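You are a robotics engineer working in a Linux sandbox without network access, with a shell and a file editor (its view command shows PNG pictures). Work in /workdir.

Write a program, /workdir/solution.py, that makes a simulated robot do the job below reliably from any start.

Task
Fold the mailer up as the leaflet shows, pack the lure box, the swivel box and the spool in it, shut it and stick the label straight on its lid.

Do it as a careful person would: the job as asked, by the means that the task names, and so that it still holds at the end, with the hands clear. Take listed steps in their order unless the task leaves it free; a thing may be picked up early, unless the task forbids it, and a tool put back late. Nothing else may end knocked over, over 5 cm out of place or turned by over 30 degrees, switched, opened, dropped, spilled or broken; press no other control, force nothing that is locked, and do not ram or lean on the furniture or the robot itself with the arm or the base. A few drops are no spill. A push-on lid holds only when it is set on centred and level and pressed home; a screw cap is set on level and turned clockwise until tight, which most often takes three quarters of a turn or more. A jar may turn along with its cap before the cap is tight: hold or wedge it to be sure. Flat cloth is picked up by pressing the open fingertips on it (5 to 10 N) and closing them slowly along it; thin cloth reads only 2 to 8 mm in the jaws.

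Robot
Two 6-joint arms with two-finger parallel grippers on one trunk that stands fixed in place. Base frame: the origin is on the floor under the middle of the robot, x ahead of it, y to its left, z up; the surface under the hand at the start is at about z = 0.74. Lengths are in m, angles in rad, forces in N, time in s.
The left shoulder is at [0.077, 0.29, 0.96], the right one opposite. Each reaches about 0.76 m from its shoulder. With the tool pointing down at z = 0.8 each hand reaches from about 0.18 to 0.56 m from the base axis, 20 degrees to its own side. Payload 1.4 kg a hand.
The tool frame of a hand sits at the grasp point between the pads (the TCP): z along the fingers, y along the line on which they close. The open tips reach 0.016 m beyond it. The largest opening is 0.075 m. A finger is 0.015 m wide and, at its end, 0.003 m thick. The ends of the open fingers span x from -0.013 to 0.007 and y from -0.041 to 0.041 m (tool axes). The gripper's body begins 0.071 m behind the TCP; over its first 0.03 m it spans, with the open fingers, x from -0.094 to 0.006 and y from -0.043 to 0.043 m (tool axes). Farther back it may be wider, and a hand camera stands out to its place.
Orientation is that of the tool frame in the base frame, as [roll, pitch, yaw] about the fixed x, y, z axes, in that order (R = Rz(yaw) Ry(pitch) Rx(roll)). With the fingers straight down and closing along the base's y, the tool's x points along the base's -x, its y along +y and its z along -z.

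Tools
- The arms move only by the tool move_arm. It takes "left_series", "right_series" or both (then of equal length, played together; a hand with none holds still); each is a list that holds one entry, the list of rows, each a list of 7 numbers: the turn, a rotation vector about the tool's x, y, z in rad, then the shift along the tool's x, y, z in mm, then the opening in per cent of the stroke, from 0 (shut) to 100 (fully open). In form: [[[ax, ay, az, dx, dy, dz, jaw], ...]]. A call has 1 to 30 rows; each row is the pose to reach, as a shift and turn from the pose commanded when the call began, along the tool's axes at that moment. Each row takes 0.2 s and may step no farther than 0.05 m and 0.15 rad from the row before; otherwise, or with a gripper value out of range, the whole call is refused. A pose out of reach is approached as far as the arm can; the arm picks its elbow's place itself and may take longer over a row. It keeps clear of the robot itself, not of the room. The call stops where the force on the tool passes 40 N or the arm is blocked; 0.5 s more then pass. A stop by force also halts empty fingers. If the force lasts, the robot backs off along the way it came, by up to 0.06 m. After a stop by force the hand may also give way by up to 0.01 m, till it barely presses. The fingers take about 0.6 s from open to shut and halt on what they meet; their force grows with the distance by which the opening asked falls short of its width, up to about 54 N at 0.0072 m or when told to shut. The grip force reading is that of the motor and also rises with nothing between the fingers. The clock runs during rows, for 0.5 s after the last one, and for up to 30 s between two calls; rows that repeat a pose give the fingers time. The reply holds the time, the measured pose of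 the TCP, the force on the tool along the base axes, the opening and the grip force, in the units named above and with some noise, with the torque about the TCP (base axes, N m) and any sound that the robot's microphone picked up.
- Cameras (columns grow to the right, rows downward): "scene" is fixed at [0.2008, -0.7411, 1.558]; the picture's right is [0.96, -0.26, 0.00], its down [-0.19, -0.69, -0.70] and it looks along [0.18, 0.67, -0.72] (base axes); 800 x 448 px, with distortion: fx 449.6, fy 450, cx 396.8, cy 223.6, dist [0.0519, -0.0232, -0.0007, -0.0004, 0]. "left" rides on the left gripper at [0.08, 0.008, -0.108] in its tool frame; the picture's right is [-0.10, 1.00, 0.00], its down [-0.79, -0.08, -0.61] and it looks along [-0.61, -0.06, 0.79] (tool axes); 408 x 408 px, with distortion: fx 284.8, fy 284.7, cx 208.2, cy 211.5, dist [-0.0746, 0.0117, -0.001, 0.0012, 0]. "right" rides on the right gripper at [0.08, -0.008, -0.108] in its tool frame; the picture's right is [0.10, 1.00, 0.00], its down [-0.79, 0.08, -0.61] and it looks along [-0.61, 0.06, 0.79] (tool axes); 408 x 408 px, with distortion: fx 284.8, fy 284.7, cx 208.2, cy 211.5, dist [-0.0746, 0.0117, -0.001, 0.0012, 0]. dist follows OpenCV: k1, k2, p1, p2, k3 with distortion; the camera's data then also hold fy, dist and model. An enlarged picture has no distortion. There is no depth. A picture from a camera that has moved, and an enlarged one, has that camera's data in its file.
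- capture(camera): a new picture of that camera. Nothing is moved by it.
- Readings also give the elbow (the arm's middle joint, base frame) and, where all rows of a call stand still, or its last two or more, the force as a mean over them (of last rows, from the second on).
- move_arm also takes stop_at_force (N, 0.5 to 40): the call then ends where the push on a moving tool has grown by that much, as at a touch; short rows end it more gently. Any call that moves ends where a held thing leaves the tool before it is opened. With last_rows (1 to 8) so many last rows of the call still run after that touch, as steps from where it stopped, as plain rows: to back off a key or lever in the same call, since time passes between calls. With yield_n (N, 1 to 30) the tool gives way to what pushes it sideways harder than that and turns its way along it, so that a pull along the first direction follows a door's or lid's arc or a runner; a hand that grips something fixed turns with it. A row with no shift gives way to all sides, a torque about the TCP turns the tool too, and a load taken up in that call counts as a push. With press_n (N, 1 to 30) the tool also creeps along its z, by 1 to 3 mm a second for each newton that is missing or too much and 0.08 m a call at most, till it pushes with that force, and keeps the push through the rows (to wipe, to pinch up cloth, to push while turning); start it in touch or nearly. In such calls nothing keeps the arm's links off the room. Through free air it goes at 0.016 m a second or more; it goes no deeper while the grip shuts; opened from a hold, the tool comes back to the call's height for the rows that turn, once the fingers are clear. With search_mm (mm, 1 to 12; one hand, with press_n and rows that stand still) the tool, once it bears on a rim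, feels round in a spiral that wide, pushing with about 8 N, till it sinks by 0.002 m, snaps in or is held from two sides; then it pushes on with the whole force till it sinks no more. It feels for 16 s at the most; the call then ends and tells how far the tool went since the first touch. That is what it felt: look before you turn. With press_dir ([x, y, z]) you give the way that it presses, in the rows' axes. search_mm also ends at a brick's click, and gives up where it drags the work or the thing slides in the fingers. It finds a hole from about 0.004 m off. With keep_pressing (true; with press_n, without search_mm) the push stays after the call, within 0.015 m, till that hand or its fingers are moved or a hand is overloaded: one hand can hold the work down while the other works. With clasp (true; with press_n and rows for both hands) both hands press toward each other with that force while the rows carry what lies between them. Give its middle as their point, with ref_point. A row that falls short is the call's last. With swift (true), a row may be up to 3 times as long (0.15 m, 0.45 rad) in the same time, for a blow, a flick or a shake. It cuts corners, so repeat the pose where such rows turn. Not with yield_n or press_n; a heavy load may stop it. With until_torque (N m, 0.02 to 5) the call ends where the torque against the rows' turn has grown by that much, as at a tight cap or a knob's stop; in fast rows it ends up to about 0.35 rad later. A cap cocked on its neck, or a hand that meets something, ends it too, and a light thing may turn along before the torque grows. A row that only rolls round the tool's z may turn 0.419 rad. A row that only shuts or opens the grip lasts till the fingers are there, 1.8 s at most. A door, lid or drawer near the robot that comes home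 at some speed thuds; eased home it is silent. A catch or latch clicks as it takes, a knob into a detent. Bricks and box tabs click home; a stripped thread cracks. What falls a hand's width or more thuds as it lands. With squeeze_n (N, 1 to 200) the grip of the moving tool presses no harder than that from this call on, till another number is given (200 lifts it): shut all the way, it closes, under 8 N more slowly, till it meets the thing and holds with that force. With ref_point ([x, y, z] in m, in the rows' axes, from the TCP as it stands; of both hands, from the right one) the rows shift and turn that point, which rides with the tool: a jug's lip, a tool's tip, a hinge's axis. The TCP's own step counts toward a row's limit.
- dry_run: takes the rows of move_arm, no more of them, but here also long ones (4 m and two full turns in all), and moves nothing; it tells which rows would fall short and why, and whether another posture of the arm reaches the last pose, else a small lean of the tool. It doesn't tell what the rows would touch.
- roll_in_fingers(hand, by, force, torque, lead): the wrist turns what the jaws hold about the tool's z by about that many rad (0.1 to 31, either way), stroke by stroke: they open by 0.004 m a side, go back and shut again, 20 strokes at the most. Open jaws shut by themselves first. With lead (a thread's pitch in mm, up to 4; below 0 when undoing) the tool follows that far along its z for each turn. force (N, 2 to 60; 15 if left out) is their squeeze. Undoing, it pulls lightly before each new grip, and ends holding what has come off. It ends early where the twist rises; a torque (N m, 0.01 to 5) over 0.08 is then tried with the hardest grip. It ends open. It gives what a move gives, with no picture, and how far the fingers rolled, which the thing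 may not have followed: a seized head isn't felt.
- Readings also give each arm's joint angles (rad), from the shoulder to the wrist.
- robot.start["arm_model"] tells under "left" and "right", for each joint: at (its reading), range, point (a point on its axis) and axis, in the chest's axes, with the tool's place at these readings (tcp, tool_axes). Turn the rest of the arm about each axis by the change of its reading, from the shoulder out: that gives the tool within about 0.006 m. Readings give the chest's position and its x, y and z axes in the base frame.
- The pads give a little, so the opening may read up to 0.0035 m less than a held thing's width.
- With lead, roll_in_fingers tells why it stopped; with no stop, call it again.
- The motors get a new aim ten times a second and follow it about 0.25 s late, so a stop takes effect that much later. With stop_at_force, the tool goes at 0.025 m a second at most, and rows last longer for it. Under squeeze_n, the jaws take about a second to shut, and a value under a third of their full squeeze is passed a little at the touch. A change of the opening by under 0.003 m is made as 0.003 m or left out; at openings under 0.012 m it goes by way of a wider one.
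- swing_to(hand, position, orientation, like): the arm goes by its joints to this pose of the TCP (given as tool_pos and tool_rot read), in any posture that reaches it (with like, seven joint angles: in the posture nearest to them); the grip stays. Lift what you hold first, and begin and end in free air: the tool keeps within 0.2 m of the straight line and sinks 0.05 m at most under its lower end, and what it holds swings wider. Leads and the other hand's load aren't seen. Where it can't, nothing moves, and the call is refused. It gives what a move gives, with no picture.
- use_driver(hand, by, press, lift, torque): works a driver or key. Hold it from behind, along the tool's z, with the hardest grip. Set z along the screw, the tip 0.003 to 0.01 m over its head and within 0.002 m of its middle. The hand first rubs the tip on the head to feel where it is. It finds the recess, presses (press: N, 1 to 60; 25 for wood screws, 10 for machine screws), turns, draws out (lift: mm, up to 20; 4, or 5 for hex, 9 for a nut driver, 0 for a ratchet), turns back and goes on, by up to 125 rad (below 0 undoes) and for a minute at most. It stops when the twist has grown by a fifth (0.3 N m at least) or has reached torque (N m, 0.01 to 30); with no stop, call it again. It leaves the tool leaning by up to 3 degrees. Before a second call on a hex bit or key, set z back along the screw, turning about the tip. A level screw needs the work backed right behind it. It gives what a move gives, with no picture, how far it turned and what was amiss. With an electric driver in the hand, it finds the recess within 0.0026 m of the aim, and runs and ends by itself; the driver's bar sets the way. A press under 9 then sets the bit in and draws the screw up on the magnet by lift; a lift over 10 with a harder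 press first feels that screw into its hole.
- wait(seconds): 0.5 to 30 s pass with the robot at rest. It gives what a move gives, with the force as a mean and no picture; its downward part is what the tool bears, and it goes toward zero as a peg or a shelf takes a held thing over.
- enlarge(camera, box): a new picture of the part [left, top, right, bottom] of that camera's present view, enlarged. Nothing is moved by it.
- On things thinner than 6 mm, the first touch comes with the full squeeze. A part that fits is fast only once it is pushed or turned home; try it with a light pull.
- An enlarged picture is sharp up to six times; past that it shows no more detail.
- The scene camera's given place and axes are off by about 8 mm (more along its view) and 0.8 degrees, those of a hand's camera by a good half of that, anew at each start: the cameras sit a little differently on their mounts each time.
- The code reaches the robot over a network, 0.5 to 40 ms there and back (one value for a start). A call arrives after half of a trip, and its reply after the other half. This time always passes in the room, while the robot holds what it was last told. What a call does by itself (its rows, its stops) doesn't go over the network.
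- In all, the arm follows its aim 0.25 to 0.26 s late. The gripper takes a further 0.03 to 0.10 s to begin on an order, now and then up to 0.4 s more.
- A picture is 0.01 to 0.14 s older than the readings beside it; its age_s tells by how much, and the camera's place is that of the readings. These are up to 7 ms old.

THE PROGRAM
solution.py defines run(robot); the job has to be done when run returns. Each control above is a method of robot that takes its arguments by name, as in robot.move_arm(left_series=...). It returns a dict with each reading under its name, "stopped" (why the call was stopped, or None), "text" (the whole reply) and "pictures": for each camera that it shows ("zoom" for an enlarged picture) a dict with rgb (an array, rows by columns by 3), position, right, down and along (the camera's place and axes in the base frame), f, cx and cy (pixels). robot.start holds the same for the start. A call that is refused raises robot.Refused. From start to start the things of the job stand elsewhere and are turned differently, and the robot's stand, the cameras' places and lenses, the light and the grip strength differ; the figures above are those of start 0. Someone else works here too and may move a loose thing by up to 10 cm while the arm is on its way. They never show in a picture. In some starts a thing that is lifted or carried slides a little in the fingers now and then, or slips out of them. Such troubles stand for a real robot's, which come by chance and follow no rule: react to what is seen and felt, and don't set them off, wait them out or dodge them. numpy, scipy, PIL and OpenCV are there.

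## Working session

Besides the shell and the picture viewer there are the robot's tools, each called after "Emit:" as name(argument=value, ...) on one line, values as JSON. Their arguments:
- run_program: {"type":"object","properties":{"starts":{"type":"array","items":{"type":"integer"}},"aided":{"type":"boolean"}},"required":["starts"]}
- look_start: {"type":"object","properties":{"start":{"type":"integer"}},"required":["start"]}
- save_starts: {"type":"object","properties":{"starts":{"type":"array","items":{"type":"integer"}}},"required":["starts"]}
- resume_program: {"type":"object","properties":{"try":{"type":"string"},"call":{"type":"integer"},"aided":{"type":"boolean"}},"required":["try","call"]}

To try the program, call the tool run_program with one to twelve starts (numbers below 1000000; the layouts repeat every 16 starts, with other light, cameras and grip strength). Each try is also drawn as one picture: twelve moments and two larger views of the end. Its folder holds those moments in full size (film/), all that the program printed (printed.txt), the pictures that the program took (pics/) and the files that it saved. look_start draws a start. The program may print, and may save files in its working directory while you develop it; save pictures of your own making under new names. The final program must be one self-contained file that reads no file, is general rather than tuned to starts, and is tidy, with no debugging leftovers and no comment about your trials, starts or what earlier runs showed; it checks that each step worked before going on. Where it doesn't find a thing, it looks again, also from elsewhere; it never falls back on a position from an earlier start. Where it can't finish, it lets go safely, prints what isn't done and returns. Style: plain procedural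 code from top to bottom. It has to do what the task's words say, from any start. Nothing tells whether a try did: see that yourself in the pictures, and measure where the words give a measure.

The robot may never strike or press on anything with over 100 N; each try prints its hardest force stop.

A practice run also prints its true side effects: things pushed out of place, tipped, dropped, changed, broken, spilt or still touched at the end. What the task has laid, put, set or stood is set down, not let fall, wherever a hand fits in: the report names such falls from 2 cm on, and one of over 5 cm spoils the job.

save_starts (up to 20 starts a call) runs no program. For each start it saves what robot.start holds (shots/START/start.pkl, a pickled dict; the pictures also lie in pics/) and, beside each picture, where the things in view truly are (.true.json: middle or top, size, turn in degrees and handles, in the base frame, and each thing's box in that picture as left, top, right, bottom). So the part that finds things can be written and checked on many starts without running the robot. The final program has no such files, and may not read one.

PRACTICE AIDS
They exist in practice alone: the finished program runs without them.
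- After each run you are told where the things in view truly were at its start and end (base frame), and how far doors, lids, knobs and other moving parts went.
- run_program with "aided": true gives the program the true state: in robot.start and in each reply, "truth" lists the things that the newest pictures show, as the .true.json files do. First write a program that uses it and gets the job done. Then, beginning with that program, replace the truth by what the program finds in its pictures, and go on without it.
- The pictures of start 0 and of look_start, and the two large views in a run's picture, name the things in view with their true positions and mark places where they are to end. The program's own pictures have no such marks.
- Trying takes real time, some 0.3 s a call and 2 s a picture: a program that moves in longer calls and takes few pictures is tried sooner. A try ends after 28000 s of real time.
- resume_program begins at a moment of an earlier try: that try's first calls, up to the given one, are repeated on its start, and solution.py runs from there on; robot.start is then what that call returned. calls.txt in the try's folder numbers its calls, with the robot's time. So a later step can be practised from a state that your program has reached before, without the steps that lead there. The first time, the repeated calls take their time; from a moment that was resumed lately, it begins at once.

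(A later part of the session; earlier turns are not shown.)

```bash
cd /workdir && cat src/10_arm.py src/40_model.py src/45_plan.py
```

```text
import re
from itertools import product

import cv2
import numpy as np
from scipy.optimize import least_squares
from scipy.spatial.transform import Rotation as Rot

TABLE = 0.74
HANDS = ('left', 'right')
SIDE = {'left': 1, 'right': -1}
OTHER = {'left': 'right', 'right': 'left'}
UP = np.array([0, 0, 1.0])

S = {}      # what the program knows so far: readings, calibration, places


class Failed(Exception):
    """A step did not work and cannot be put right."""


# ---------------------------------------------------------------- poses

def unit(v):
    return np.asarray(v, float) / np.linalg.norm(v)


def turn(axis, angle):
    """Rotation matrix about x, y or z (0, 1, 2); angle in rad."""
    c, s = np.cos(angle), np.sin(angle)
    i, j = (axis + 1) % 3, (axis + 2) % 3
    R = np.eye(3)
    R[i, i], R[i, j], R[j, i], R[j, j] = c, -s, s, c
    return R


def frame(p=(0, 0, 0), R=np.eye(3)):
    T = np.eye(4)
    T[:3, :3], T[:3, 3] = R, p
    return T


def small(v):
    """The pose of a rotation vector followed by a shift."""
    return frame(v[3:6], cv2.Rodrigues(np.array(v[:3], float))[0])


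def flat(x, y, yaw, z=TABLE):
    return frame([x, y, z], turn(2, yaw))


def inv(T):
    return frame(-T[:3, :3].T @ T[:3, 3], T[:3, :3].T)


def put(T, X):
    return np.asarray(X) @ T[:3, :3].T + T[:3, 3]


def shifted(T, d):
    return frame(T[:3, 3] + d, T[:3, :3])


def rotvec(R):
    return Rot.from_matrix(R[:3, :3]).as_rotvec()


def yaw_of(T):
    return np.arctan2(T[1, 0], T[0, 0])


def wrap(a, period=2 * np.pi):
    return (a + period / 2) % period - period / 2


# ---------------------------------------------------------------- arms
# A hand's pose is that of its fingertips' middle, with the tool's axes.

TO_TIP = frame([0, 0, 0.016])
WRIST_TO_TIP = np.array([0.044, 0, 0.1823])
TOOL_AT_ZERO = np.array([[0, 0, 1.0], [0, 1, 0], [-1, 0, 0]])
LIMITS = np.array([[-2.5, 2.5], [-1.536, 2.059], [0.45, 3.054], [-1.536, 1.536], [0.035, 3.107], [-2.059, 2.059]])
PLAY = np.radians(0.1)
STIFFNESS = np.array([80, 80, 80, 12, 12, 12.0])     # N m per rad
MOST_GIVE = 0.128       # an arm that stays much farther behind its order counts as blocked
# The corners of the open gripper and of its camera.
HULL = np.array([[x, s * y, z] for s in (-1, 1) for x, y, z in [
    (0.006, 0.041, 0), (-0.006, 0.041, 0), (0.008, 0.06, -0.086), (-0.097, 0.06, -0.076),
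    (-0.1, 0.045, -0.126), (0.1, 0.025, -0.116), (0.1, 0.025, -0.146)]])


def forward(h, q):
    s = SIDE[h]
    R = turn(2, -s * q[0])
    p = np.array([0.06, 0.3 * s, 0.96]) + R @ [0.02, 0, 0]
    for angle, link in ((q[1], [0, 0, 0.264]), (q[2] - np.pi / 2, [0.245, 0, 0.06]), (q[3], [0.074, 0, 0])):
        R = R @ turn(1, angle)
        p = p + R @ link
    R = R @ turn(2, s * (q[4] - np.pi / 2)) @ turn(0, -s * q[5]) @ TOOL_AT_ZERO
    return frame(p + R @ WRIST_TO_TIP, R)


def joints_for(h, T):
    """The joint angles for a pose; beyond its reach the elbow comes out stretched."""
    s = SIDE[h]
    w = T[:3, 3] - T[:3, :3] @ WRIST_TO_TIP - [0.06, 0.3 * s, 0.96]
    swing = np.arctan2(w[1], w[0])
    M = turn(2, -swing) @ T[:3, :3] @ TOOL_AT_ZERO.T
    pitch = wrap(np.arctan2(-M[2, 0], M[0, 0]) - np.pi / 2) + np.pi / 2
    x, z = np.hypot(w[0], w[1]) - 0.02 - 0.074 * np.cos(pitch), w[2] + 0.074 * np.sin(pitch)
    upper, fore = 0.264, np.hypot(0.245, 0.06)
    bend = np.arccos(np.clip((x * x + z * z - upper ** 2 - fore ** 2) / (2 * upper * fore), -1, 1))
    shoulder = np.arctan2(x, z) - np.arctan2(fore * np.sin(bend), upper + fore * np.cos(bend))
    elbow = bend + np.arctan2(0.06, 0.245)
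    return np.array([-s * swing, shoulder, elbow, pitch - shoulder - elbow + np.pi / 2,
                     np.pi / 2 + s * np.arcsin(np.clip(M[1, 0], -1, 1)), -s * np.arctan2(-M[1, 2], M[1, 1])])


def room(h, T):
    """How far (rad) the tightest joint is from its end at this pose."""
    q = joints_for(h, T) - S['offset'][h]
    return min((q - LIMITS[:, 0]).min(), (LIMITS[:, 1] - q).min())


def wrist_motor(h, T):
    """The middle of the motor that stands out from the wrist."""
    q = joints_for(h, T)
    return put(T, -WRIST_TO_TIP) + turn(2, -SIDE[h] * q[0]) @ turn(1, q[1:4].sum() - np.pi / 2) @ [0, 0, 0.07]


def read_pose(h):
    r = S['reply']
    return frame(r[h + '_tool_pos'], Rot.from_euler('xyz', r[h + '_tool_rot']).as_matrix()) @ TO_TIP


def hand(h):
    """Where the hand truly is, by its calibrated readings."""
    return forward(h, joints_for(h, read_pose(h)) + S['offset'][h] - PLAY * S['way'][h])


def note(reply):
    for h in HANDS:
        moved = np.delete(np.array(reply[h + '_joint angles']) - S['reply'][h + '_joint angles'], 2)
        S['way'][h] = np.clip(S['way'][h] + moved / 0.004, -1, 1)
    S['reply'] = reply
    S['clicks'] += 'click' in reply['text']


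def trailing(q, sense):
    """How far the joints' friction holds them behind their orders when they turn in these senses."""
    pitch = q[1] + q[2] + q[3] - np.pi / 2
    load = 8.85 * np.sin(q[1]) + 4.82 + 0.87 * np.cos(pitch)
    friction = [0.41, 0.38 + 0.1 * load, 0.89, 0.63 + 0.66 * abs(np.cos(pitch) * np.sin(q[4])),
                0.72 + 0.455 * abs(np.sin(pitch) * np.cos(q[4])), 0.65]
    return np.radians(sense * friction - [0, 0.02 * load, 0.12, 0.08, 0.06, 0])


def sag(h, q, force):
    """How far the joints give when the fingertips push with this force."""
    tip = forward(h, q)[:3, 3]
    levers = np.array([forward(h, q + 1e-4 * e)[:3, 3] - tip for e in np.eye(6)]) / 1e-4
    give = levers @ force / STIFFNESS
    return give * MOST_GIVE / max(np.linalg.norm(give @ levers), MOST_GIVE)


def orders_for(h, poses, push):
    """The joint orders that take the hand through the poses. The push is one to end with, or one for each pose."""
    if push.ndim == 1:
        push = np.linspace(S['push'][h], push, len(poses) + 1)[1:]
    orders, last, give = [], joints_for(h, S['aim'][h]), sag(h, joints_for(h, S['aim'][h]), S['push'][h])
    for k, T in enumerate(poses):
        q, force = joints_for(h, T), push[min(k, len(push) - 1)]
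        before, give = give, sag(h, q, force) if force.any() else np.zeros(6)
        S['sense'][h] = np.clip(S['sense'][h] + (q - last + give - before) / 0.002, -1, 1)
        orders.append(q - S['offset'][h] + trailing(q, S['sense'][h]) + give)
        last = q
    S['aim'][h], S['push'][h] = poses[-1], push[-1]
    return orders


def rows_needed(h, a, b):
    poses = [forward(h, a + (b - a) * k / 4) @ inv(TO_TIP) for k in range(5)]
    steps = [inv(A) @ B for A, B in zip(poses, poses[1:])]
    return int(4 * max(max(np.linalg.norm(D[:3, 3]) / 0.04, np.linalg.norm(rotvec(D)) / 0.135) for D in steps)) + 1


def send(stops, **options):
    """Send the hands through a list of joint orders with openings. Returns what is left of it after a stop."""
    rows, last = [], S['order']
    for stop in stops:
        n = max(rows_needed(h, last[h], q) for h, (q, _) in stop.items())
        rows += [{h: (last[h] + (q - last[h]) * i / n, opening) for h, (q, opening) in stop.items()} for i in range(1, n + 1)]
        last = {h: q for h, (q, _) in stop.items()}
    for first in range(0, len(rows), 30):
        series, part = {}, rows[first:first + 30]
        for h in last:
            start = TO_TIP @ inv(forward(h, S['order'][h]))
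            steps = [(start @ forward(h, row[h][0]) @ inv(TO_TIP), row[h][1]) for row in part]
            series[h + '_series'] = [[[*map(float, rotvec(D)), *map(float, 1000 * D[:3, 3]), float(opening)]
                                      for D, opening in steps]]
            S['order'][h] = part[-1][h][0]
        note(S['robot'].move_arm(**series, **options))
        if S['reply']['stopped'] or 'out of reach' in S['reply']['text']:
            row = re.search(r'row (\d+)', S['reply']['stopped'] or '')
            return rows[first + (max(int(row[1]) - 2, 0) if row else 0):]
    return []


def play(paths, jaw=None, push=None, **options):
    """Run the hands through their lists of poses, a pose a row. False if that was cut short.
    A hand's opening (per cent) and push are one for all poses or one for each."""
    count = max(len(p) for p in paths.values())
    jaws = {h: np.ravel((jaw or {}).get(h, S['jaw'][h])).tolist() for h in paths}
    S['jaw'].update({h: j[-1] for h, j in jaws.items()})
    orders = {h: orders_for(h, (list(p) + [p[-1]] * count)[:count], np.array((push or {}).get(h, S['push'][h]), float))
              for h, p in paths.items()}
    stops = [{h: (orders[h][k], jaws[h][min(k, len(jaws[h]) - 1)]) for h in paths} for k in range(count)]
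    idle = {h: (S['order'][h], S['jaw'][h]) for h in HANDS if h not in paths}
    for attempt in range(5):
        stops = send(stops, **options)
        if not stops:
            return True
        # A stop takes both hands' orders back. A jolt, or card that brushed past open fingers, is no reason to give up.
        cause = S['reply']['stopped'] or ''
        for h in HANDS:
            sync(h)
        if idle:
            send([idle] * 2)
        brushed = 'left the tool' in cause and all(opening for h, (_, opening) in {**idle, **stops[0]}.items() if h + ' hand' in cause)
        if not (brushed or 'force' in cause and attempt < 2):
            break
    for h in paths:
        S['aim'][h], S['sense'][h], S['push'][h] = hand(h), np.zeros(6), np.zeros(3)
    return False


def reachable(h, poses):
    """Whether the robot finds that the hand can go to these poses, clear of its own body."""
    steps = [TO_TIP @ inv(forward(h, S['order'][h])) @ forward(h, joints_for(h, T) - S['offset'][h]) @ inv(TO_TIP) for T in poses]
    rows = [[*map(float, rotvec(D)), *map(float, 1000 * D[:3, 3]), 50.0] for D in steps]
    return 'short' not in S['robot'].dry_run(**{h + '_series': [rows]})['text']


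def sync(h):
    """Make the hand's order, and our record of it, the place where it is."""
    T = read_pose(h) @ inv(TO_TIP)
    try:
        note(S['robot'].swing_to(hand=h, position=T[:3, 3].tolist(), like=list(S['reply'][h + '_joint angles']),
                                 orientation=Rot.from_matrix(T[:3, :3]).as_euler('xyz').tolist()))
    except S['robot'].Refused:
        pass
    S['order'][h] = joints_for(h, T @ TO_TIP)


def line(A, B, step=0.02, swing=0.09):
    """Poses on the straight way from A (left out) to B."""
    v, d = rotvec(inv(A) @ B), B[:3, 3] - A[:3, 3]
    n = int(max(1, np.ceil(np.linalg.norm(d) / step), np.ceil(np.linalg.norm(v) / swing)))
    return [frame(A[:3, 3] + d * k / n, A[:3, :3] @ cv2.Rodrigues(v * k / n)[0]) for k in range(1, n + 1)]


def lines(A, stops, step=0.02, swing=0.09):
    return [T for a, b in zip([A] + list(stops), stops) for T in line(a, b, step, swing)]


def arc(h, A, B):
    """Poses on the way from A (left out) to B along which the joints turn evenly."""
    a, b = joints_for(h, A), joints_for(h, B)
    coarse = [forward(h, a + (b - a) * k / 8) for k in range(9)]
    n = 8 * max(max(np.linalg.norm(P[:3, 3] - Q[:3, 3]) / 0.024, np.linalg.norm(rotvec(inv(P) @ Q)) / 0.11)
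                for P, Q in zip(coarse, coarse[1:]))
    n = int(max(n, np.abs(b - a).max() / 0.11)) + 1
    return [forward(h, a + (b - a) * k / n) for k in range(1, n + 1)]


def move(h, *stops, step=0.02, jaw=None, push=None, rest=0, **options):
    """Move one hand in straight lines through the stops."""
    path = lines(S['aim'][h], stops, step)
    return play({h: path + path[-1:] * rest}, None if jaw is None else {h: jaw},
                None if push is None else {h: push}, **options)


def grip(h, jaw, **options):
    """Set the opening (per cent) and return the width that is reached."""
    play({h: [S['aim'][h]] * 5}, {h: jaw}, **options)
    return S['reply'][h + '_grip_width']


def begin(robot):
    S.update(robot=robot, reply=robot.start, clicks=0)
    for key in ('offset', 'way', 'sense'):
        S[key] = {h: np.zeros(6) for h in HANDS}
    S['push'] = {h: np.zeros(3) for h in HANDS}
    S['aim'] = {h: read_pose(h) for h in HANDS}
    S['order'] = {h: joints_for(h, read_pose(h)) for h in HANDS}
    S['jaw'] = {h: 100 for h in HANDS}
    S['mount'] = {h: MOUNT[h] for h in HANDS}
    S.update(grey={}, held={}, pinch={h: DEEP for h in HANDS}, angles={}, place={}, tipped=False)


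def pointing(p, heading, lean, roll=0):
    """A hand at p, leaning its fingers by `lean` degrees from straight down toward `heading`.
    At roll 0 the fingers' straight edges and the camera are on the side it leans away from."""
    heading, lean, roll = np.radians([heading, lean, roll])
    return frame(p, turn(2, heading) @ turn(1, -lean) @ turn(2, roll) @ np.diag([-1.0, 1, -1]))


def parked(h):
    return pointing([0.25, 0.33 * SIDE[h], 0.95], 9 * SIDE[h], 0)



# ---------------------------------------------------------------- the mailer as hinged panels
# Sides are -1 (the mailer's left) and 1. A crease is (parent panel, distance from the origin, outward direction).

CREASES = {'front': ('floor', 0.0475, (0, -1, 0)), 'back': ('floor', 0.0475, (0, 1, 0)),
           'lid': ('back', 0.1205, (0, 1, 0)), 'tuck': ('lid', 0.2124, (0, 1, 0))}
for s in (-1, 1):
    CREASES.update({('front ear', s): ('front', 0.0898, (s, 0, 0)), ('back ear', s): ('back', 0.0898, (s, 0, 0)),
                    ('outer', s): ('floor', 0.0932, (s, 0, 0)), ('top', s): (('outer', s), 0.1664, (s, 0, 0)),
                    ('inner', s): (('top', s), 0.1731, (s, 0, 0)), ('wing', s): ('lid', 0.082, (s, 0, 0))})


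def slab(*corners):
    return np.array([(x, y, z) for x, y in corners for z in (0, 1000 * CARD)]) / 1000


SLABS = {'floor': block((-93.2, 93.2), (-47.5, 47.5), (0, 3)), 'front': block((-90, 90), (-120.5, -47.5), (0, 3)),
         'back': block((-90, 90), (47.5, 120.5), (0, 3)), 'lid': block((-82.5, 82.5), (120.5, 212.4), (0, 3)),
         'tuck': slab(*[(s * x, y) for s in (-1, 1) for x, y in ((77.4, 212.4), (77.4, 262), (71, 274), (58, 280))])}
for s in (-1, 1):
    EAR = slab((89.8, 51), (133.2, 52), (133.2, 102.5), (108.6, 117.3), (89.8, 118.7)) * [s, 1, 1]
    SLABS.update({('back ear', s): EAR, ('front ear', s): EAR * [1, -1, 1],
                  ('outer', s): block((93.2 * s, 166.4 * s), (-49, 49), (0, 3)),
                  ('top', s): block((166.4 * s, 173.1 * s), (-44.7, 44.7), (0, 3)),
                  ('inner', s): slab((173.1, -44.7), (244.2, -41.7), (244.2, 41.7), (173.1, 44.7)) * [s, 1, 1],
                  ('wing', s): slab((82, 122), (103, 127.8), (123.4, 139.9), (146, 163), (146, 183.5), (82, 206.3)) * [s, 1, 1]})


def panel(name, angles):
    """The move that takes a panel from the flat blank to its place at these crease angles (degrees)."""
    if name == 'floor':
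        return np.eye(4)
    parent, distance, outward = CREASES[name]
    pivot = distance * np.array(outward) + [0, 0, CARD / 2]
    R = cv2.Rodrigues(np.cross(outward, UP) * np.radians(angles.get(name, 0)))[0]
    return panel(parent, angles) @ frame(pivot - R @ pivot, R)


# ---------------------------------------------------------------- room to move

def studded(corners):
    """The corners of a solid and points between them."""
    return np.unique(((corners[:, None] + corners) / 2).reshape(-1, 3).round(3), axis=0)


OPEN_FINGERS = np.array([[x, s * y, z] for s in (-1, 1) for x, y, z in [
    (0, 41, 0), (6, 45, -29), (-22, 43, -15), (-39, 45, -29), (-66, 52, -53), (6, 52, -53)]]) / 1000
BODY = np.vstack([studded(corners) for corners in GRIPPER])


def hand_points(T, jaw=100):
    fingers = OPEN_FINGERS - np.sign(OPEN_FINGERS) * [0, 0.000375 * (100 - jaw), 0]
    return put(T, np.vstack([fingers, BODY]))


def clearance(X, but=()):
    """How far each point is from the wall, the leaflet, the robot's stand and the things on the table."""
    gap = np.minimum(sample(S['open'], cells(X)), X[:, 0] - 0.13)
    for name, T in S['place'].items():
        if name not in but:
            corners, inside = solid(name), put(inv(T), X)
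            gap = np.minimum(gap, np.maximum(corners.min(0) - inside, inside - corners.max(0)).max(1))
    return gap


def tightness(margins):
    """A cost that grows fast as the smallest of these margins (m) shrinks."""
    return np.sum(np.exp(-np.clip(margins, -0.2, 1) / 0.008))


def reach(h, T):
    """The room in the joints as a margin."""
    return 0.15 * room(h, T)


def ease(poses):
    """The least margin at these poses, a list of (hand, pose, opening)."""
    return min(min(reach(h, T), clearance(hand_points(T, jaw)).min()) for h, T, jaw in poses)


def way_room(h, *stops):
    """The least margin on the way through these stops, other than that from the items on the table."""
    way = [T for A, B in zip((S['aim'][h],) + stops, stops) for T in arc(h, A, B)]
    return min(min(reach(h, T) + 0.01, clearance(hand_points(T, 60), ITEMS).min()) for T in way[len(way) // 8:])


def card_points(angles):
    """Points on the mailer, in its frame."""
    return np.vstack([put(panel(name, angles), studded(slab)) for name, slab in SLABS.items()])


def best_place(poses, angles, yaws, but=(), cost=lambda M: 0):
    """The mailer's place at which the hands have most room for these poses, a list of (hand, pose, opening)."""
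    poses = [(h, inv(S['box']) @ T, jaw) for h, T, jaw in poses]
    hands, card = np.array([hand_points(T, jaw) for _, T, jaw in poses]), card_points(angles)

    def price(x, y, yaw):
        M = flat(x, y, np.radians(yaw))
        over = S['front edge'] + 0.012 - put(M, SLABS['floor'])[:, 0].min()
        gaps = clearance(put(M, hands.reshape(-1, 3)), but).reshape(len(poses), -1).min(1)
        return (tightness([reach(h, M @ T) for h, T, _ in poses]) + tightness(gaps) + cost(M) + 1e5 * max(over, 0)
                + 3 * tightness(clearance(put(M, card), but).min() + 0.005))

    here = (*S['box'][:2, 3], np.degrees(yaw_of(S['box'])))
    tried = {v: price(*v) for v in [here, *product(np.arange(0.37, 0.53, 0.025), np.arange(-0.15, 0.16, 0.035), yaws)]}
    for step in (1, 0.5, 0.5):
        for v in sorted(tried, key=tried.get)[:int(4 * step)]:
            tried.update({w: price(*w) for w in product(*[(c - step * d, c, c + step * d) for c, d in zip(v, (0.012, 0.016, 4))])})
    x, y, yaw = min(tried, key=tried.get)
    return flat(x, y, np.radians(yaw))
```

```bash
cd /workdir && cat src/50_moves.py src/52_look.py src/54_items.py src/56_slide.py
```

```text
# ---------------------------------------------------------------- moves in the mailer's frame (mm, degrees, N)
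# A move is written for the right hand on the mailer's right side, and mirrored for the left hand.

EX, EY = np.array([1.0, 0, 0]), np.array([0, 1.0, 0])


def mirror(h, v):
    return np.asarray(v, float) * [-SIDE[h], 1, 1]


def at(h, p, heading, lean, roll=0, tilt=0, finger=0):
    """Like pointing(); tilt leans the fingers on to the left of the heading.
    The point that comes to p lies `finger` mm from the middle, along the line on which they close."""
    s = -SIDE[h]
    heading, lean, tilt, roll = np.radians([90 + s * (heading - 90), lean, s * tilt, s * roll])
    R = turn(2, heading) @ turn(1, -lean) @ turn(0, tilt) @ turn(2, roll) @ np.diag([-1.0, 1, -1])
    return S['box'] @ frame(mirror(h, p) / 1000, R) @ frame([0, -s * finger / 1000, 0])


def on(name, angles, T):
    """A pose on the flat blank, carried along with a panel as that is folded."""
    return S['box'] @ panel(name, angles) @ inv(S['box']) @ T


def along(h, force):
    return mirror(h, force) @ S['box'][:3, :3].T


def miss(h):
    """How far the fingertips are from their aim."""
    return mirror(h, 1000 * (hand(h)[:3, 3] - S['aim'][h][:3, 3]) @ S['box'][:3, :3])


def raised(T, mm):
    return shifted(T, UP * mm / 1000)


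def backed(T, mm):
    return T @ frame([0, 0, -mm / 1000])


def ramp(t, *knots):
    """Straight lines through the knots (t, value, value, ...)."""
    knots = np.array(knots, float)
    return np.squeeze([np.interp(t, knots[:, 0], column) for column in knots[:, 1:].T])


def swing(hinge, out, angle, radius, off=0, inward=UP):
    """A point of a flap that lies along `out` when flat: `radius` from its hinge, `off` to its inner side."""
    c, s = np.cos(np.radians(angle)), np.sin(np.radians(angle))
    return np.asarray(hinge) + (radius * c - off * s) * out + (radius * s + off * c) * inward


def need(done, what='a move was cut short'):
    if not done:
        raise Failed(what)


def go(h, *stops, **options):
    need(move(h, *stops, **options))


def follow(h, poses, forces=None, jaw=None, rest=1, **options):
    need(play({h: list(poses) + [poses[-1]] * rest}, None if jaw is None else {h: jaw},
              None if forces is None else {h: along(h, forces)}, **options))


def travel(h, *stops, jaw=None):
    """Go through free air, from stop to stop."""
    follow(h, [T for A, B in zip((S['aim'][h],) + stops, stops) for T in arc(h, A, B)], jaw=jaw, rest=0)


def aside(h):
    """Out of the other hand's way, above the mailer's flaps."""
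    x, y = S['box'][:2, 3]
    return pointing([x - 0.07, y + 0.26 * SIDE[h], 0.9], -12 * SIDE[h], 5)


def hold(h, T, force=18):
    """Come down with shut fingers and keep pressing."""
    go(h, raised(T, 25), raised(T, 13), raised(T, 8), raised(T, 4), T, jaw=0)
    go(h, T, push=-force * UP, rest=2)


def let_go(h, mm=30):
    go(h, S['aim'][h], push=np.zeros(3), rest=1)
    go(h, raised(S['aim'][h], mm))


def stand_aside(h):
    let_go(h, 45)
    travel(h, aside(h))


# ---------------------------------------------------------------- looking

def view(h, target, headings, leans, distance, up=0.3):
    """A picture of the target, from the first of these directions (degrees) that the arm reaches with ease."""
    poses = [view_pose(h, target, heading, lean, 0, distance, up) for heading in headings for lean in leans]
    T = max(poses, key=lambda T: min(reach(h, T), clearance(hand_points(T)).min(), 0.025))
    play({h: arc(h, S['aim'][h], T) + [T]}, {h: 100}, {h: np.zeros(3)})
    S['picture'] = picture(h)
    return S['picture']


def bearing(h, p):
    """The direction (degrees) and the distance in which a point lies from the arm's foot."""
    away = np.asarray(p)[:2] - [0.06, 0.3 * SIDE[h]]
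    return np.degrees(np.arctan2(away[1], away[0])), np.linalg.norm(away)


def seek(h, name, z=TABLE, near=None):
    """Find a thing: first near a pose, then all over this hand's half of the table."""
    if near is not None:
        heading, distance = bearing(h, near[:3, 3])
        for swing_by, away in ((0, 0.27), (-25, 0.36)):
            pic = view(h, near[:3, 3], heading + SIDE[h] * (swing_by + np.array([0, -25, -50])),
                       ramp(distance, (0.45, 0), (0.65, 25)) + np.array([0, 12, -12, 24]), away)
            T = find_best([pic], name, z)
            if T is not None:
                return T
    T = find_best(survey(h), name, z)
    for x, y in product((0.16, 0.32), (0.5, 0.32, 0.14)):
        if T is None:
            p = [S['front edge'] + x, y * SIDE[h], z]
            T = find_best([view(h, p, bearing(h, p)[0] + np.array([0, 20, -20]), (5, 18, 30), 0.36)], name, z)
    need(T is not None, f'the {name} was not found')
    return T


def mailer_solids(M, angles):
    """The panels in the room. While the mailer is tipped up, it lies on its back wall."""
    base = M @ inv(panel('back', angles)) if S['tipped'] else M
    return [put(base @ panel(name, angles), corners) for name, corners in SLABS.items()]


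def fit_mailer(pic, free, doubt, guesses):
    """Set the mailer's place and the free crease angles from a picture, beginning with the best of the guesses.
    False if the picture doesn't match."""
    card = card_in(pic)
    evidence = (2 * card - 1) * (pic['hidden'] == 0)
    spread = np.r_[0.01 * doubt, 0.01 * doubt, 0.05 * doubt, [20] * len(free)]

    def state(v, guess):
        return S['box'] @ flat(*v[:3], 0), {**S['angles'], **guess, **dict(zip(free, v[3:]))}

    def climb(guess):
        v = start = np.r_[0, 0, 0, [{**S['angles'], **guess}.get(name, 0) for name in free]]
        best = -np.inf
        for scale in (2, 1, 1, 1, 0.5, 0.5, 0.5, 0.25, 0.25, 0.12, 0.12):
            for step in np.vstack([0 * spread, np.diag(spread), -np.diag(spread)]) * scale:
                inside = shade(pic, mailer_solids(*state(v + step, guess))) > 0
                score = evidence[inside].sum() - 15 * np.sum(((v + step - start) / spread) ** 2)
                if score > best:
                    v, best = v + step, score
        return best, v, guess

    _, v, guess = max(map(climb, guesses), key=lambda found: found[0])
    v, share = fit_shape(pic, card, lambda v: mailer_solids(*state(v, guess)), v, spread, (7, 4, 3))
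    report_fit(pic, (*free, *(k for k in guess if k not in free)), state(v, guess), share)
    if share > 0.65:
        S['box'], S['angles'] = state(v, guess)
    return share > 0.65


def look(h, *free, doubt=1, guesses=({},)):
    """Look at the mailer from this hand's side, and measure its place and these crease angles."""
    corners = np.vstack(mailer_solids(S['box'], S['angles']))
    target = (corners.min(0) + corners.max(0)) / 2
    lean = ramp(target[2] - TABLE, (0.05, 15), (0.11, 35))
    for turned in ((160, 145, 130), (125, 110, 140), (185, 170, 155)):
        headings = (np.degrees(yaw_of(S['box'])) + 90 if S['angles'] else 0) - SIDE[h] * (np.array(turned) - 90)
        pic = view(h, target, headings, (lean, lean + 10, lean - 12), 0.42)
        if fit_mailer(pic, free, doubt, guesses):
            return [S['angles'][name] for name in free]
        moved = None if S['angles'] else find_blank([pic], np.radians(np.arange(0, 360, 5)))
        if moved is not None:
            S['box'], target = moved, put(moved, [0, 0.08, 0])
        doubt += 1.5
    raise Failed('the mailer does not look as it should')


# ---------------------------------------------------------------- picking up and setting down

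PACK_LEAN = {'swivel box': 34, 'spool': 34, 'lure box': 22}


def opening_for(name):
    return min(SIZES[name][1] + 28, 75) / 0.75


def item_grasp(P, lean, tilt=0, skew=0):
    """The left hand's pose across an item that lies at P, leaning along the item's x."""
    return P @ pointing([0, 0, 0.007], skew, lean) @ frame(R=turn(0, np.radians(tilt)))


def grasp_margin(name, T):
    """How much room the left hand has to look at an item and to take it at this pose."""
    gap = clearance(hand_points(T, opening_for(name)), (name,)).min()
    return min(gap + 0.01, *(reach('left', X) for X in (T, raised(T, 45), backed(T, 70))))


def choose_grasp(name):
    """The easiest way to take an item: its margin, the item's turn about its middle, and item_grasp's figures."""
    turns = np.radians(np.arange(0, 360, 20) if name == 'spool' else [0, 180])
    slants = [(0, 0)] if name == 'spool' else product((0, -10, 10, -18, 18), (0, -12, 12, -24, 24))
    return max((min(grasp_margin(name, item_grasp(S['place'][name] @ flat(0, 0, yaw, 0), lean, tilt, skew)), 0.03)
                - 0.0006 * (abs(tilt) + abs(skew)) - 0.0004 * abs(lean - PACK_LEAN[name]), yaw, (lean, tilt, skew))
               for tilt, skew in slants for yaw in turns for lean in (0, 11, 22, 34, 42))


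def pick(name, figures):
    """Take an item that lies at its noted place. Returns the hand's pose in the item's frame, or None if it was missed."""
    h, P = 'left', S['place'][name]
    ready = raised(backed(item_grasp(P, *figures), 70), 20)
    travel(h, ready, ready, jaw=100)
    seen = find_best([picture(h)], name)
    if seen is None:
        seen = seek(h, name, near=P)
        travel(h, ready)
    turned = 0 if name == 'spool' else wrap(yaw_of(seen) - yaw_of(P), np.pi)
    S['place'][name] = flat(*seen[:2, 3], yaw_of(P) + turned)
    if np.linalg.norm(seen[:2, 3] - P[:2, 3]) > 0.025 or abs(turned) > 0.2:
        return None
    T = item_grasp(S['place'][name], *figures)
    go(h, raised(T, 32), jaw=opening_for(name), rest=1)
    go(h, *[raised(T, mm) for mm in (22, 13, 6, 1, -3, -6, -9)], rest=1)
    felt = miss(h)[2] - 5
    if felt < 6:
        T = raised(T, felt - 5)
        go(h, T, rest=1)
        width = grip(h, 0, squeeze_n=28)
        print('  pick', name, figures, 'felt', felt, 'width', width, miss(h))
        if abs(1000 * width - SIZES[name][1]) < 5:
            return inv(S['place'][name]) @ T
    grip(h, opening_for(name), squeeze_n=200)
    go(h, raised(T, 50))
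    return None


def set_aside(name, busy):
    """Move an item to where it is out of the way and easy to take for packing."""
    h = 'left'
    _, yaw, figures = choose_grasp(name)
    P = S['place'][name] = S['place'][name] @ flat(0, 0, yaw, 0)
    points, held = studded(solid(name)), inv(P) @ item_grasp(P, *figures[:2])
    spots = []
    for x, y in product(np.arange(S['front edge'] + 0.04, 0.72, 0.02), np.arange(0.06, S['left edge'] - 0.03, 0.02)):
        for turned in (0, -25, 25, -50, 50) if sample(busy, cells([[x, y, 0]]))[0] > 0.025 else ():
            Q = flat(x, y, np.radians(bearing(h, [x, y])[0] + turned))
            X = put(Q, points)
            margins = [sample(busy, cells(X)).min() - 0.012, clearance(X, (name,)).min() - 0.015, X[:, 0].min() - S['front edge']]
            if min(margins) > -0.01:
                margins += [grasp_margin(name, Q @ held), grasp_margin(name, item_grasp(Q, PACK_LEAN[name]))]
                spots.append((tightness(margins) + np.linalg.norm(Q[:2, 3] - P[:2, 3]) + 0.001 * abs(turned), Q))
    need(spots, f'there is no room for the {name}')
    Q = min(spots, key=lambda spot: spot[0])[1]
    if pick(name, figures) is None:
        return
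    if move(h, raised(S['aim'][h], 45)) and play({h: arc(h, S['aim'][h], raised(Q @ held, 40))}):
        move(h, raised(Q @ held, -5), step=0.008, rest=1)
    S['place'][name] = flat(*(S['aim'][h] @ inv(held))[:2, 3], yaw_of(Q))
    grip(h, opening_for(name), squeeze_n=200)
    go(h, raised(S['aim'][h], 50))


def distances_from(point_sets):
    return CELL * distances(filled(GRID.shape, [cells(X) for X in point_sets if len(X)]))


def clear_table(busy):
    """Set aside the items that lie in the way; busy holds the distances from the space that must stay free."""
    for _ in range(8):
        in_way = [name for name in ITEMS if sample(busy, cells(put(S['place'][name], studded(solid(name))))).min() < 0.014]
        if not in_way:
            break
        name = max(in_way, key=lambda name: choose_grasp(name)[0])
        set_aside(name, busy)
        S['place'][name] = seek('left', name, near=S['place'][name])


# ---------------------------------------------------------------- sliding the blank into place
# Two fingertips push it, in opposite corners between an ear and a side flap.
# They stand as upright as they can: leaning ones jam on the table.

def in_corners(M, corner, gap=0.006, z=(0, 0)):
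    tips = {}
    for h, height in zip(HANDS, z):
        p = put(M, -SIDE[h] * np.array([*corner, 0]) * [0.1385 + gap, 0.055 + gap, 0]) + height * UP
        heading, distance = bearing(h, p)
        tips[h] = pointing(p, heading, ramp(distance, (0.25, -3), (0.46, 0), (0.52, 12), (0.64, 40)))
    return tips


def can_push(M, corner, margin):
    tips = in_corners(M, corner)
    return tips['left'][1, 3] - tips['right'][1, 3] > 0.075 and all(
        min(T[0, 3] - S['front edge'], reach(h, T), clearance(hand_points(T, 0), ITEMS).min()) > margin for h, T in tips.items())


def strokes_along(path, margin):
    """The corners and the poses of each stroke that pushes the blank along the path; none if that can't be done."""
    able = {corner: [can_push(M, corner, margin) for M in path] + [False] for corner in product((-1, 1), repeat=2)}
    strokes, first = [], 0
    for _ in range(4):
        end, corner = max((fits.index(False, first), corner) for corner, fits in able.items())
        if end == len(path):
            return strokes + [(corner, path[first:])]
        if end < first + 3:
            break
        strokes.append((corner, path[first:end - 1]))
        first = end - 2
    return []


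def plan_slide(goal, but):
    """The strokes of a way to the goal on which the blank stays on the table and clear of things."""
    middle = frame([0, 0.03, 0])
    a, b = [np.r_[(M @ middle)[:2, 3], yaw_of(M)] for M in (S['box'], goal)]
    short, ways = wrap(b[2] - a[2]), []
    vias = [(a + b)[:2] / 2] + list(product(S['front edge'] + np.arange(0.1, 0.27, 0.03), np.arange(-0.16, 0.13, 0.04)))
    for angle, via, share in product([short, short - 2 * np.pi * np.sign(short)][:1 + (abs(short) > 2.2)], vias, (0.1, 0.5)):
        knots = np.array([a, [*via, a[2] + share * angle], [*via, a[2] + (1 - share) * angle], [*b[:2], a[2] + angle]])
        run = np.r_[0, np.cumsum(np.linalg.norm(np.diff(knots, axis=0) * [1, 1, 0.15], axis=1) + 1e-6)]
        path = [flat(*ramp(t, *np.c_[run, knots])) @ inv(middle) for t in np.linspace(0, run[-1], int(run[-1] / 0.01) + 2)]
        gaps = clearance(np.vstack([put(M, OUTLINE) for M in path]), but).reshape(len(path), -1).min(1)
        ways.append((0.05 * tightness(gaps) + run[-1], path))
    ways.sort(key=lambda way: way[0])
    for margin in (0.016, 0.008, -0.01):
        found = []
        for cost, path in ways[:60]:
            strokes = strokes_along(path, margin) if len(found) < 4 and cost < ways[0][0] + 2 else []
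            found += [(cost + 0.1 * len(strokes), strokes)] if strokes else []
        if found:
            return min(found, key=lambda f: f[0])[1]
    raise Failed('the blank cannot be slid into place')


def push_blank(corner, path):
    def both(stops, step):
        count = max(len(line(S['aim'][h], stops[h], step)) for h in HANDS)
        length = {h: np.linalg.norm(stops[h][:3, 3] - S['aim'][h][:3, 3]) + 1e-6 for h in HANDS}
        return play({h: line(S['aim'][h], stops[h], length[h] / (count - 0.01)) + [stops[h]] for h in HANDS})

    above = in_corners(path[0], corner, 0.009, (0.045, 0.045))
    need(play({h: arc(h, S['aim'][h], above[h]) for h in HANDS}, {h: 0 for h in HANDS}))
    both(in_corners(path[0], corner, 0.009, (0.012, 0.012)), 0.02)
    both(in_corners(path[0], corner, 0.009, (-0.005, -0.005)), 0.004)
    z = np.array([hand(h)[2, 3] - TABLE for h in HANDS])
    tips = [in_corners(path[0], corner, gap, z) for gap in (0.009, 0.005, 0, -0.004, -0.006)]
    tips += [in_corners(M, corner, -0.006, z) for M in path + path[-1:]]
    steps = {h: np.diff([t[h][:3, 3] for t in tips[:1] + tips], axis=0) for h in HANDS}
    drag = {h: [*(2 * d / (np.linalg.norm(d, axis=1)[:, None] + 0.001) - 2.5 * UP)] for h, d in steps.items()}
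    if play({h: [t[h] for t in tips + tips[-1:] * 3] for h in HANDS}, push={h: drag[h] + [-UP, -0.5 * UP] for h in HANDS}):
        print('  touch', z * 1000, [miss(h) for h in HANDS])
        S['box'] = path[-1]
        apart = in_corners(path[-1], corner, 0.008, z + 0.002)
        play({h: line(S['aim'][h], apart[h], 0.01) + [apart[h]] for h in HANDS}, push={h: np.zeros(3) for h in HANDS})
    play({h: line(S['aim'][h], raised(S['aim'][h], 60)) for h in HANDS})


def slide_to(goal):
    """Slide the blank near enough to the goal for its front wall to be lifted and taken."""
    for stroke in range(8):
        error = np.abs(put(goal, OUTLINE) - put(S['box'], OUTLINE)).max()
        print('  slide', round(error * 1000), round(1000 * ease(front_poses())), round(1000 * past_edge(S['box'])))
        if error < 0.008 + 0.002 * stroke or (error < 0.035 + 0.004 * stroke and ease(front_poses()) > 0.01 - 0.001 * stroke
                                              and abs(past_edge(S['box']) + 0.002) > 0.01):
            return
        push_blank(*plan_slide(goal, ())[0])
        travel('left', aside('left'))
        look('right', doubt=2)
    raise Failed('the blank did not slide into place')


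def front_poses():
    """The farthest poses of lifting and taking the front wall."""
    return ([('right', on_back_wall(), 0)] + [('left', at_front_edge(angle, 9), 100) for angle in (0, 25, 50, 80)]
            + [('left', fork('left', 34, 34, radius, -22, 80), 80) for radius in (94, 41)])


def taking_poses(h):
    return [(h, fork(h, 86, 0, 96, -21, 55), 55), (h, fork(h, 90, 0, 41, 0, 0), 0)]


def ear_poses(h):
    return [(h, T, 0) for T in (at(h, [156, 100, 6], 164, 52, -90), at(h, [122, 100, 6], 164, 52, -90), behind_back_ear(h, 125, 28),
                                backed(before_front_ear(h, 0, 82, -16), 70), before_front_ear(h, 175, 82))]


def side_poses(h):
    return ([(h, shifted(on_side(h, *ramp(0, *ROLL)), along(h, 0.018 * EX)), 0)]
            + [(h, on_side(h, *ramp(t, *ROLL)), 60) for t in (9, 22, 31, 45)])


def back_poses():
    return [('right', behind_lid('right', angle, out), 0) for angle, out in ((22, 100), (22, 0), (58, 0), (80, 0), (98, 0))]


def folding_poses():
    return front_poses() + back_poses() + [pose for h in HANDS for pose in taking_poses(h) + ear_poses(h) + side_poses(h)]


def past_edge(M):
    """How far the blank's front edge is from the table's, where a finger is to lift it."""
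    return put(M, [-0.034, -0.1205, 0])[0] - S['front edge']


def make_ready(overview):
    """Choose a place where both hands can fold the blank, and get the items out of the way."""
    map_table(overview)
    for name in ITEMS:
        if name not in S['place']:
            S['place'][name] = seek('left', name)
    if 'feeder' not in S['place']:
        S['place']['feeder'] = seek('right', 'label', FEEDER_TOP)
        travel('right', parked('right'))
    goal = best_place(folding_poses(), {}, (-102, -92, -82), ITEMS, lambda M: tightness(abs(past_edge(M) + 0.002) - 0.01))
    hands = [hand_points(goal @ inv(S['box']) @ T, jaw) for _, T, jaw in folding_poses()]
    used = [X[X[:, 2] < TABLE + 0.035] for X in hands]
    for corner, path in plan_slide(goal, ITEMS):
        used += [put(M, corners) for M in path for corners in SLABS.values()]
        used += [T[:3, 3] + block((-12, 12), (-12, 12), (0,)) for M in path for T in in_corners(M, corner).values()]
    print('goal', goal[:2, 3] * 1000, np.degrees(yaw_of(goal)), S['front edge'], S['left edge'])
    clear_table(distances_from(used))
    travel('left', aside('left'))
    look('right', doubt=2)
    S['station'] = goal
```

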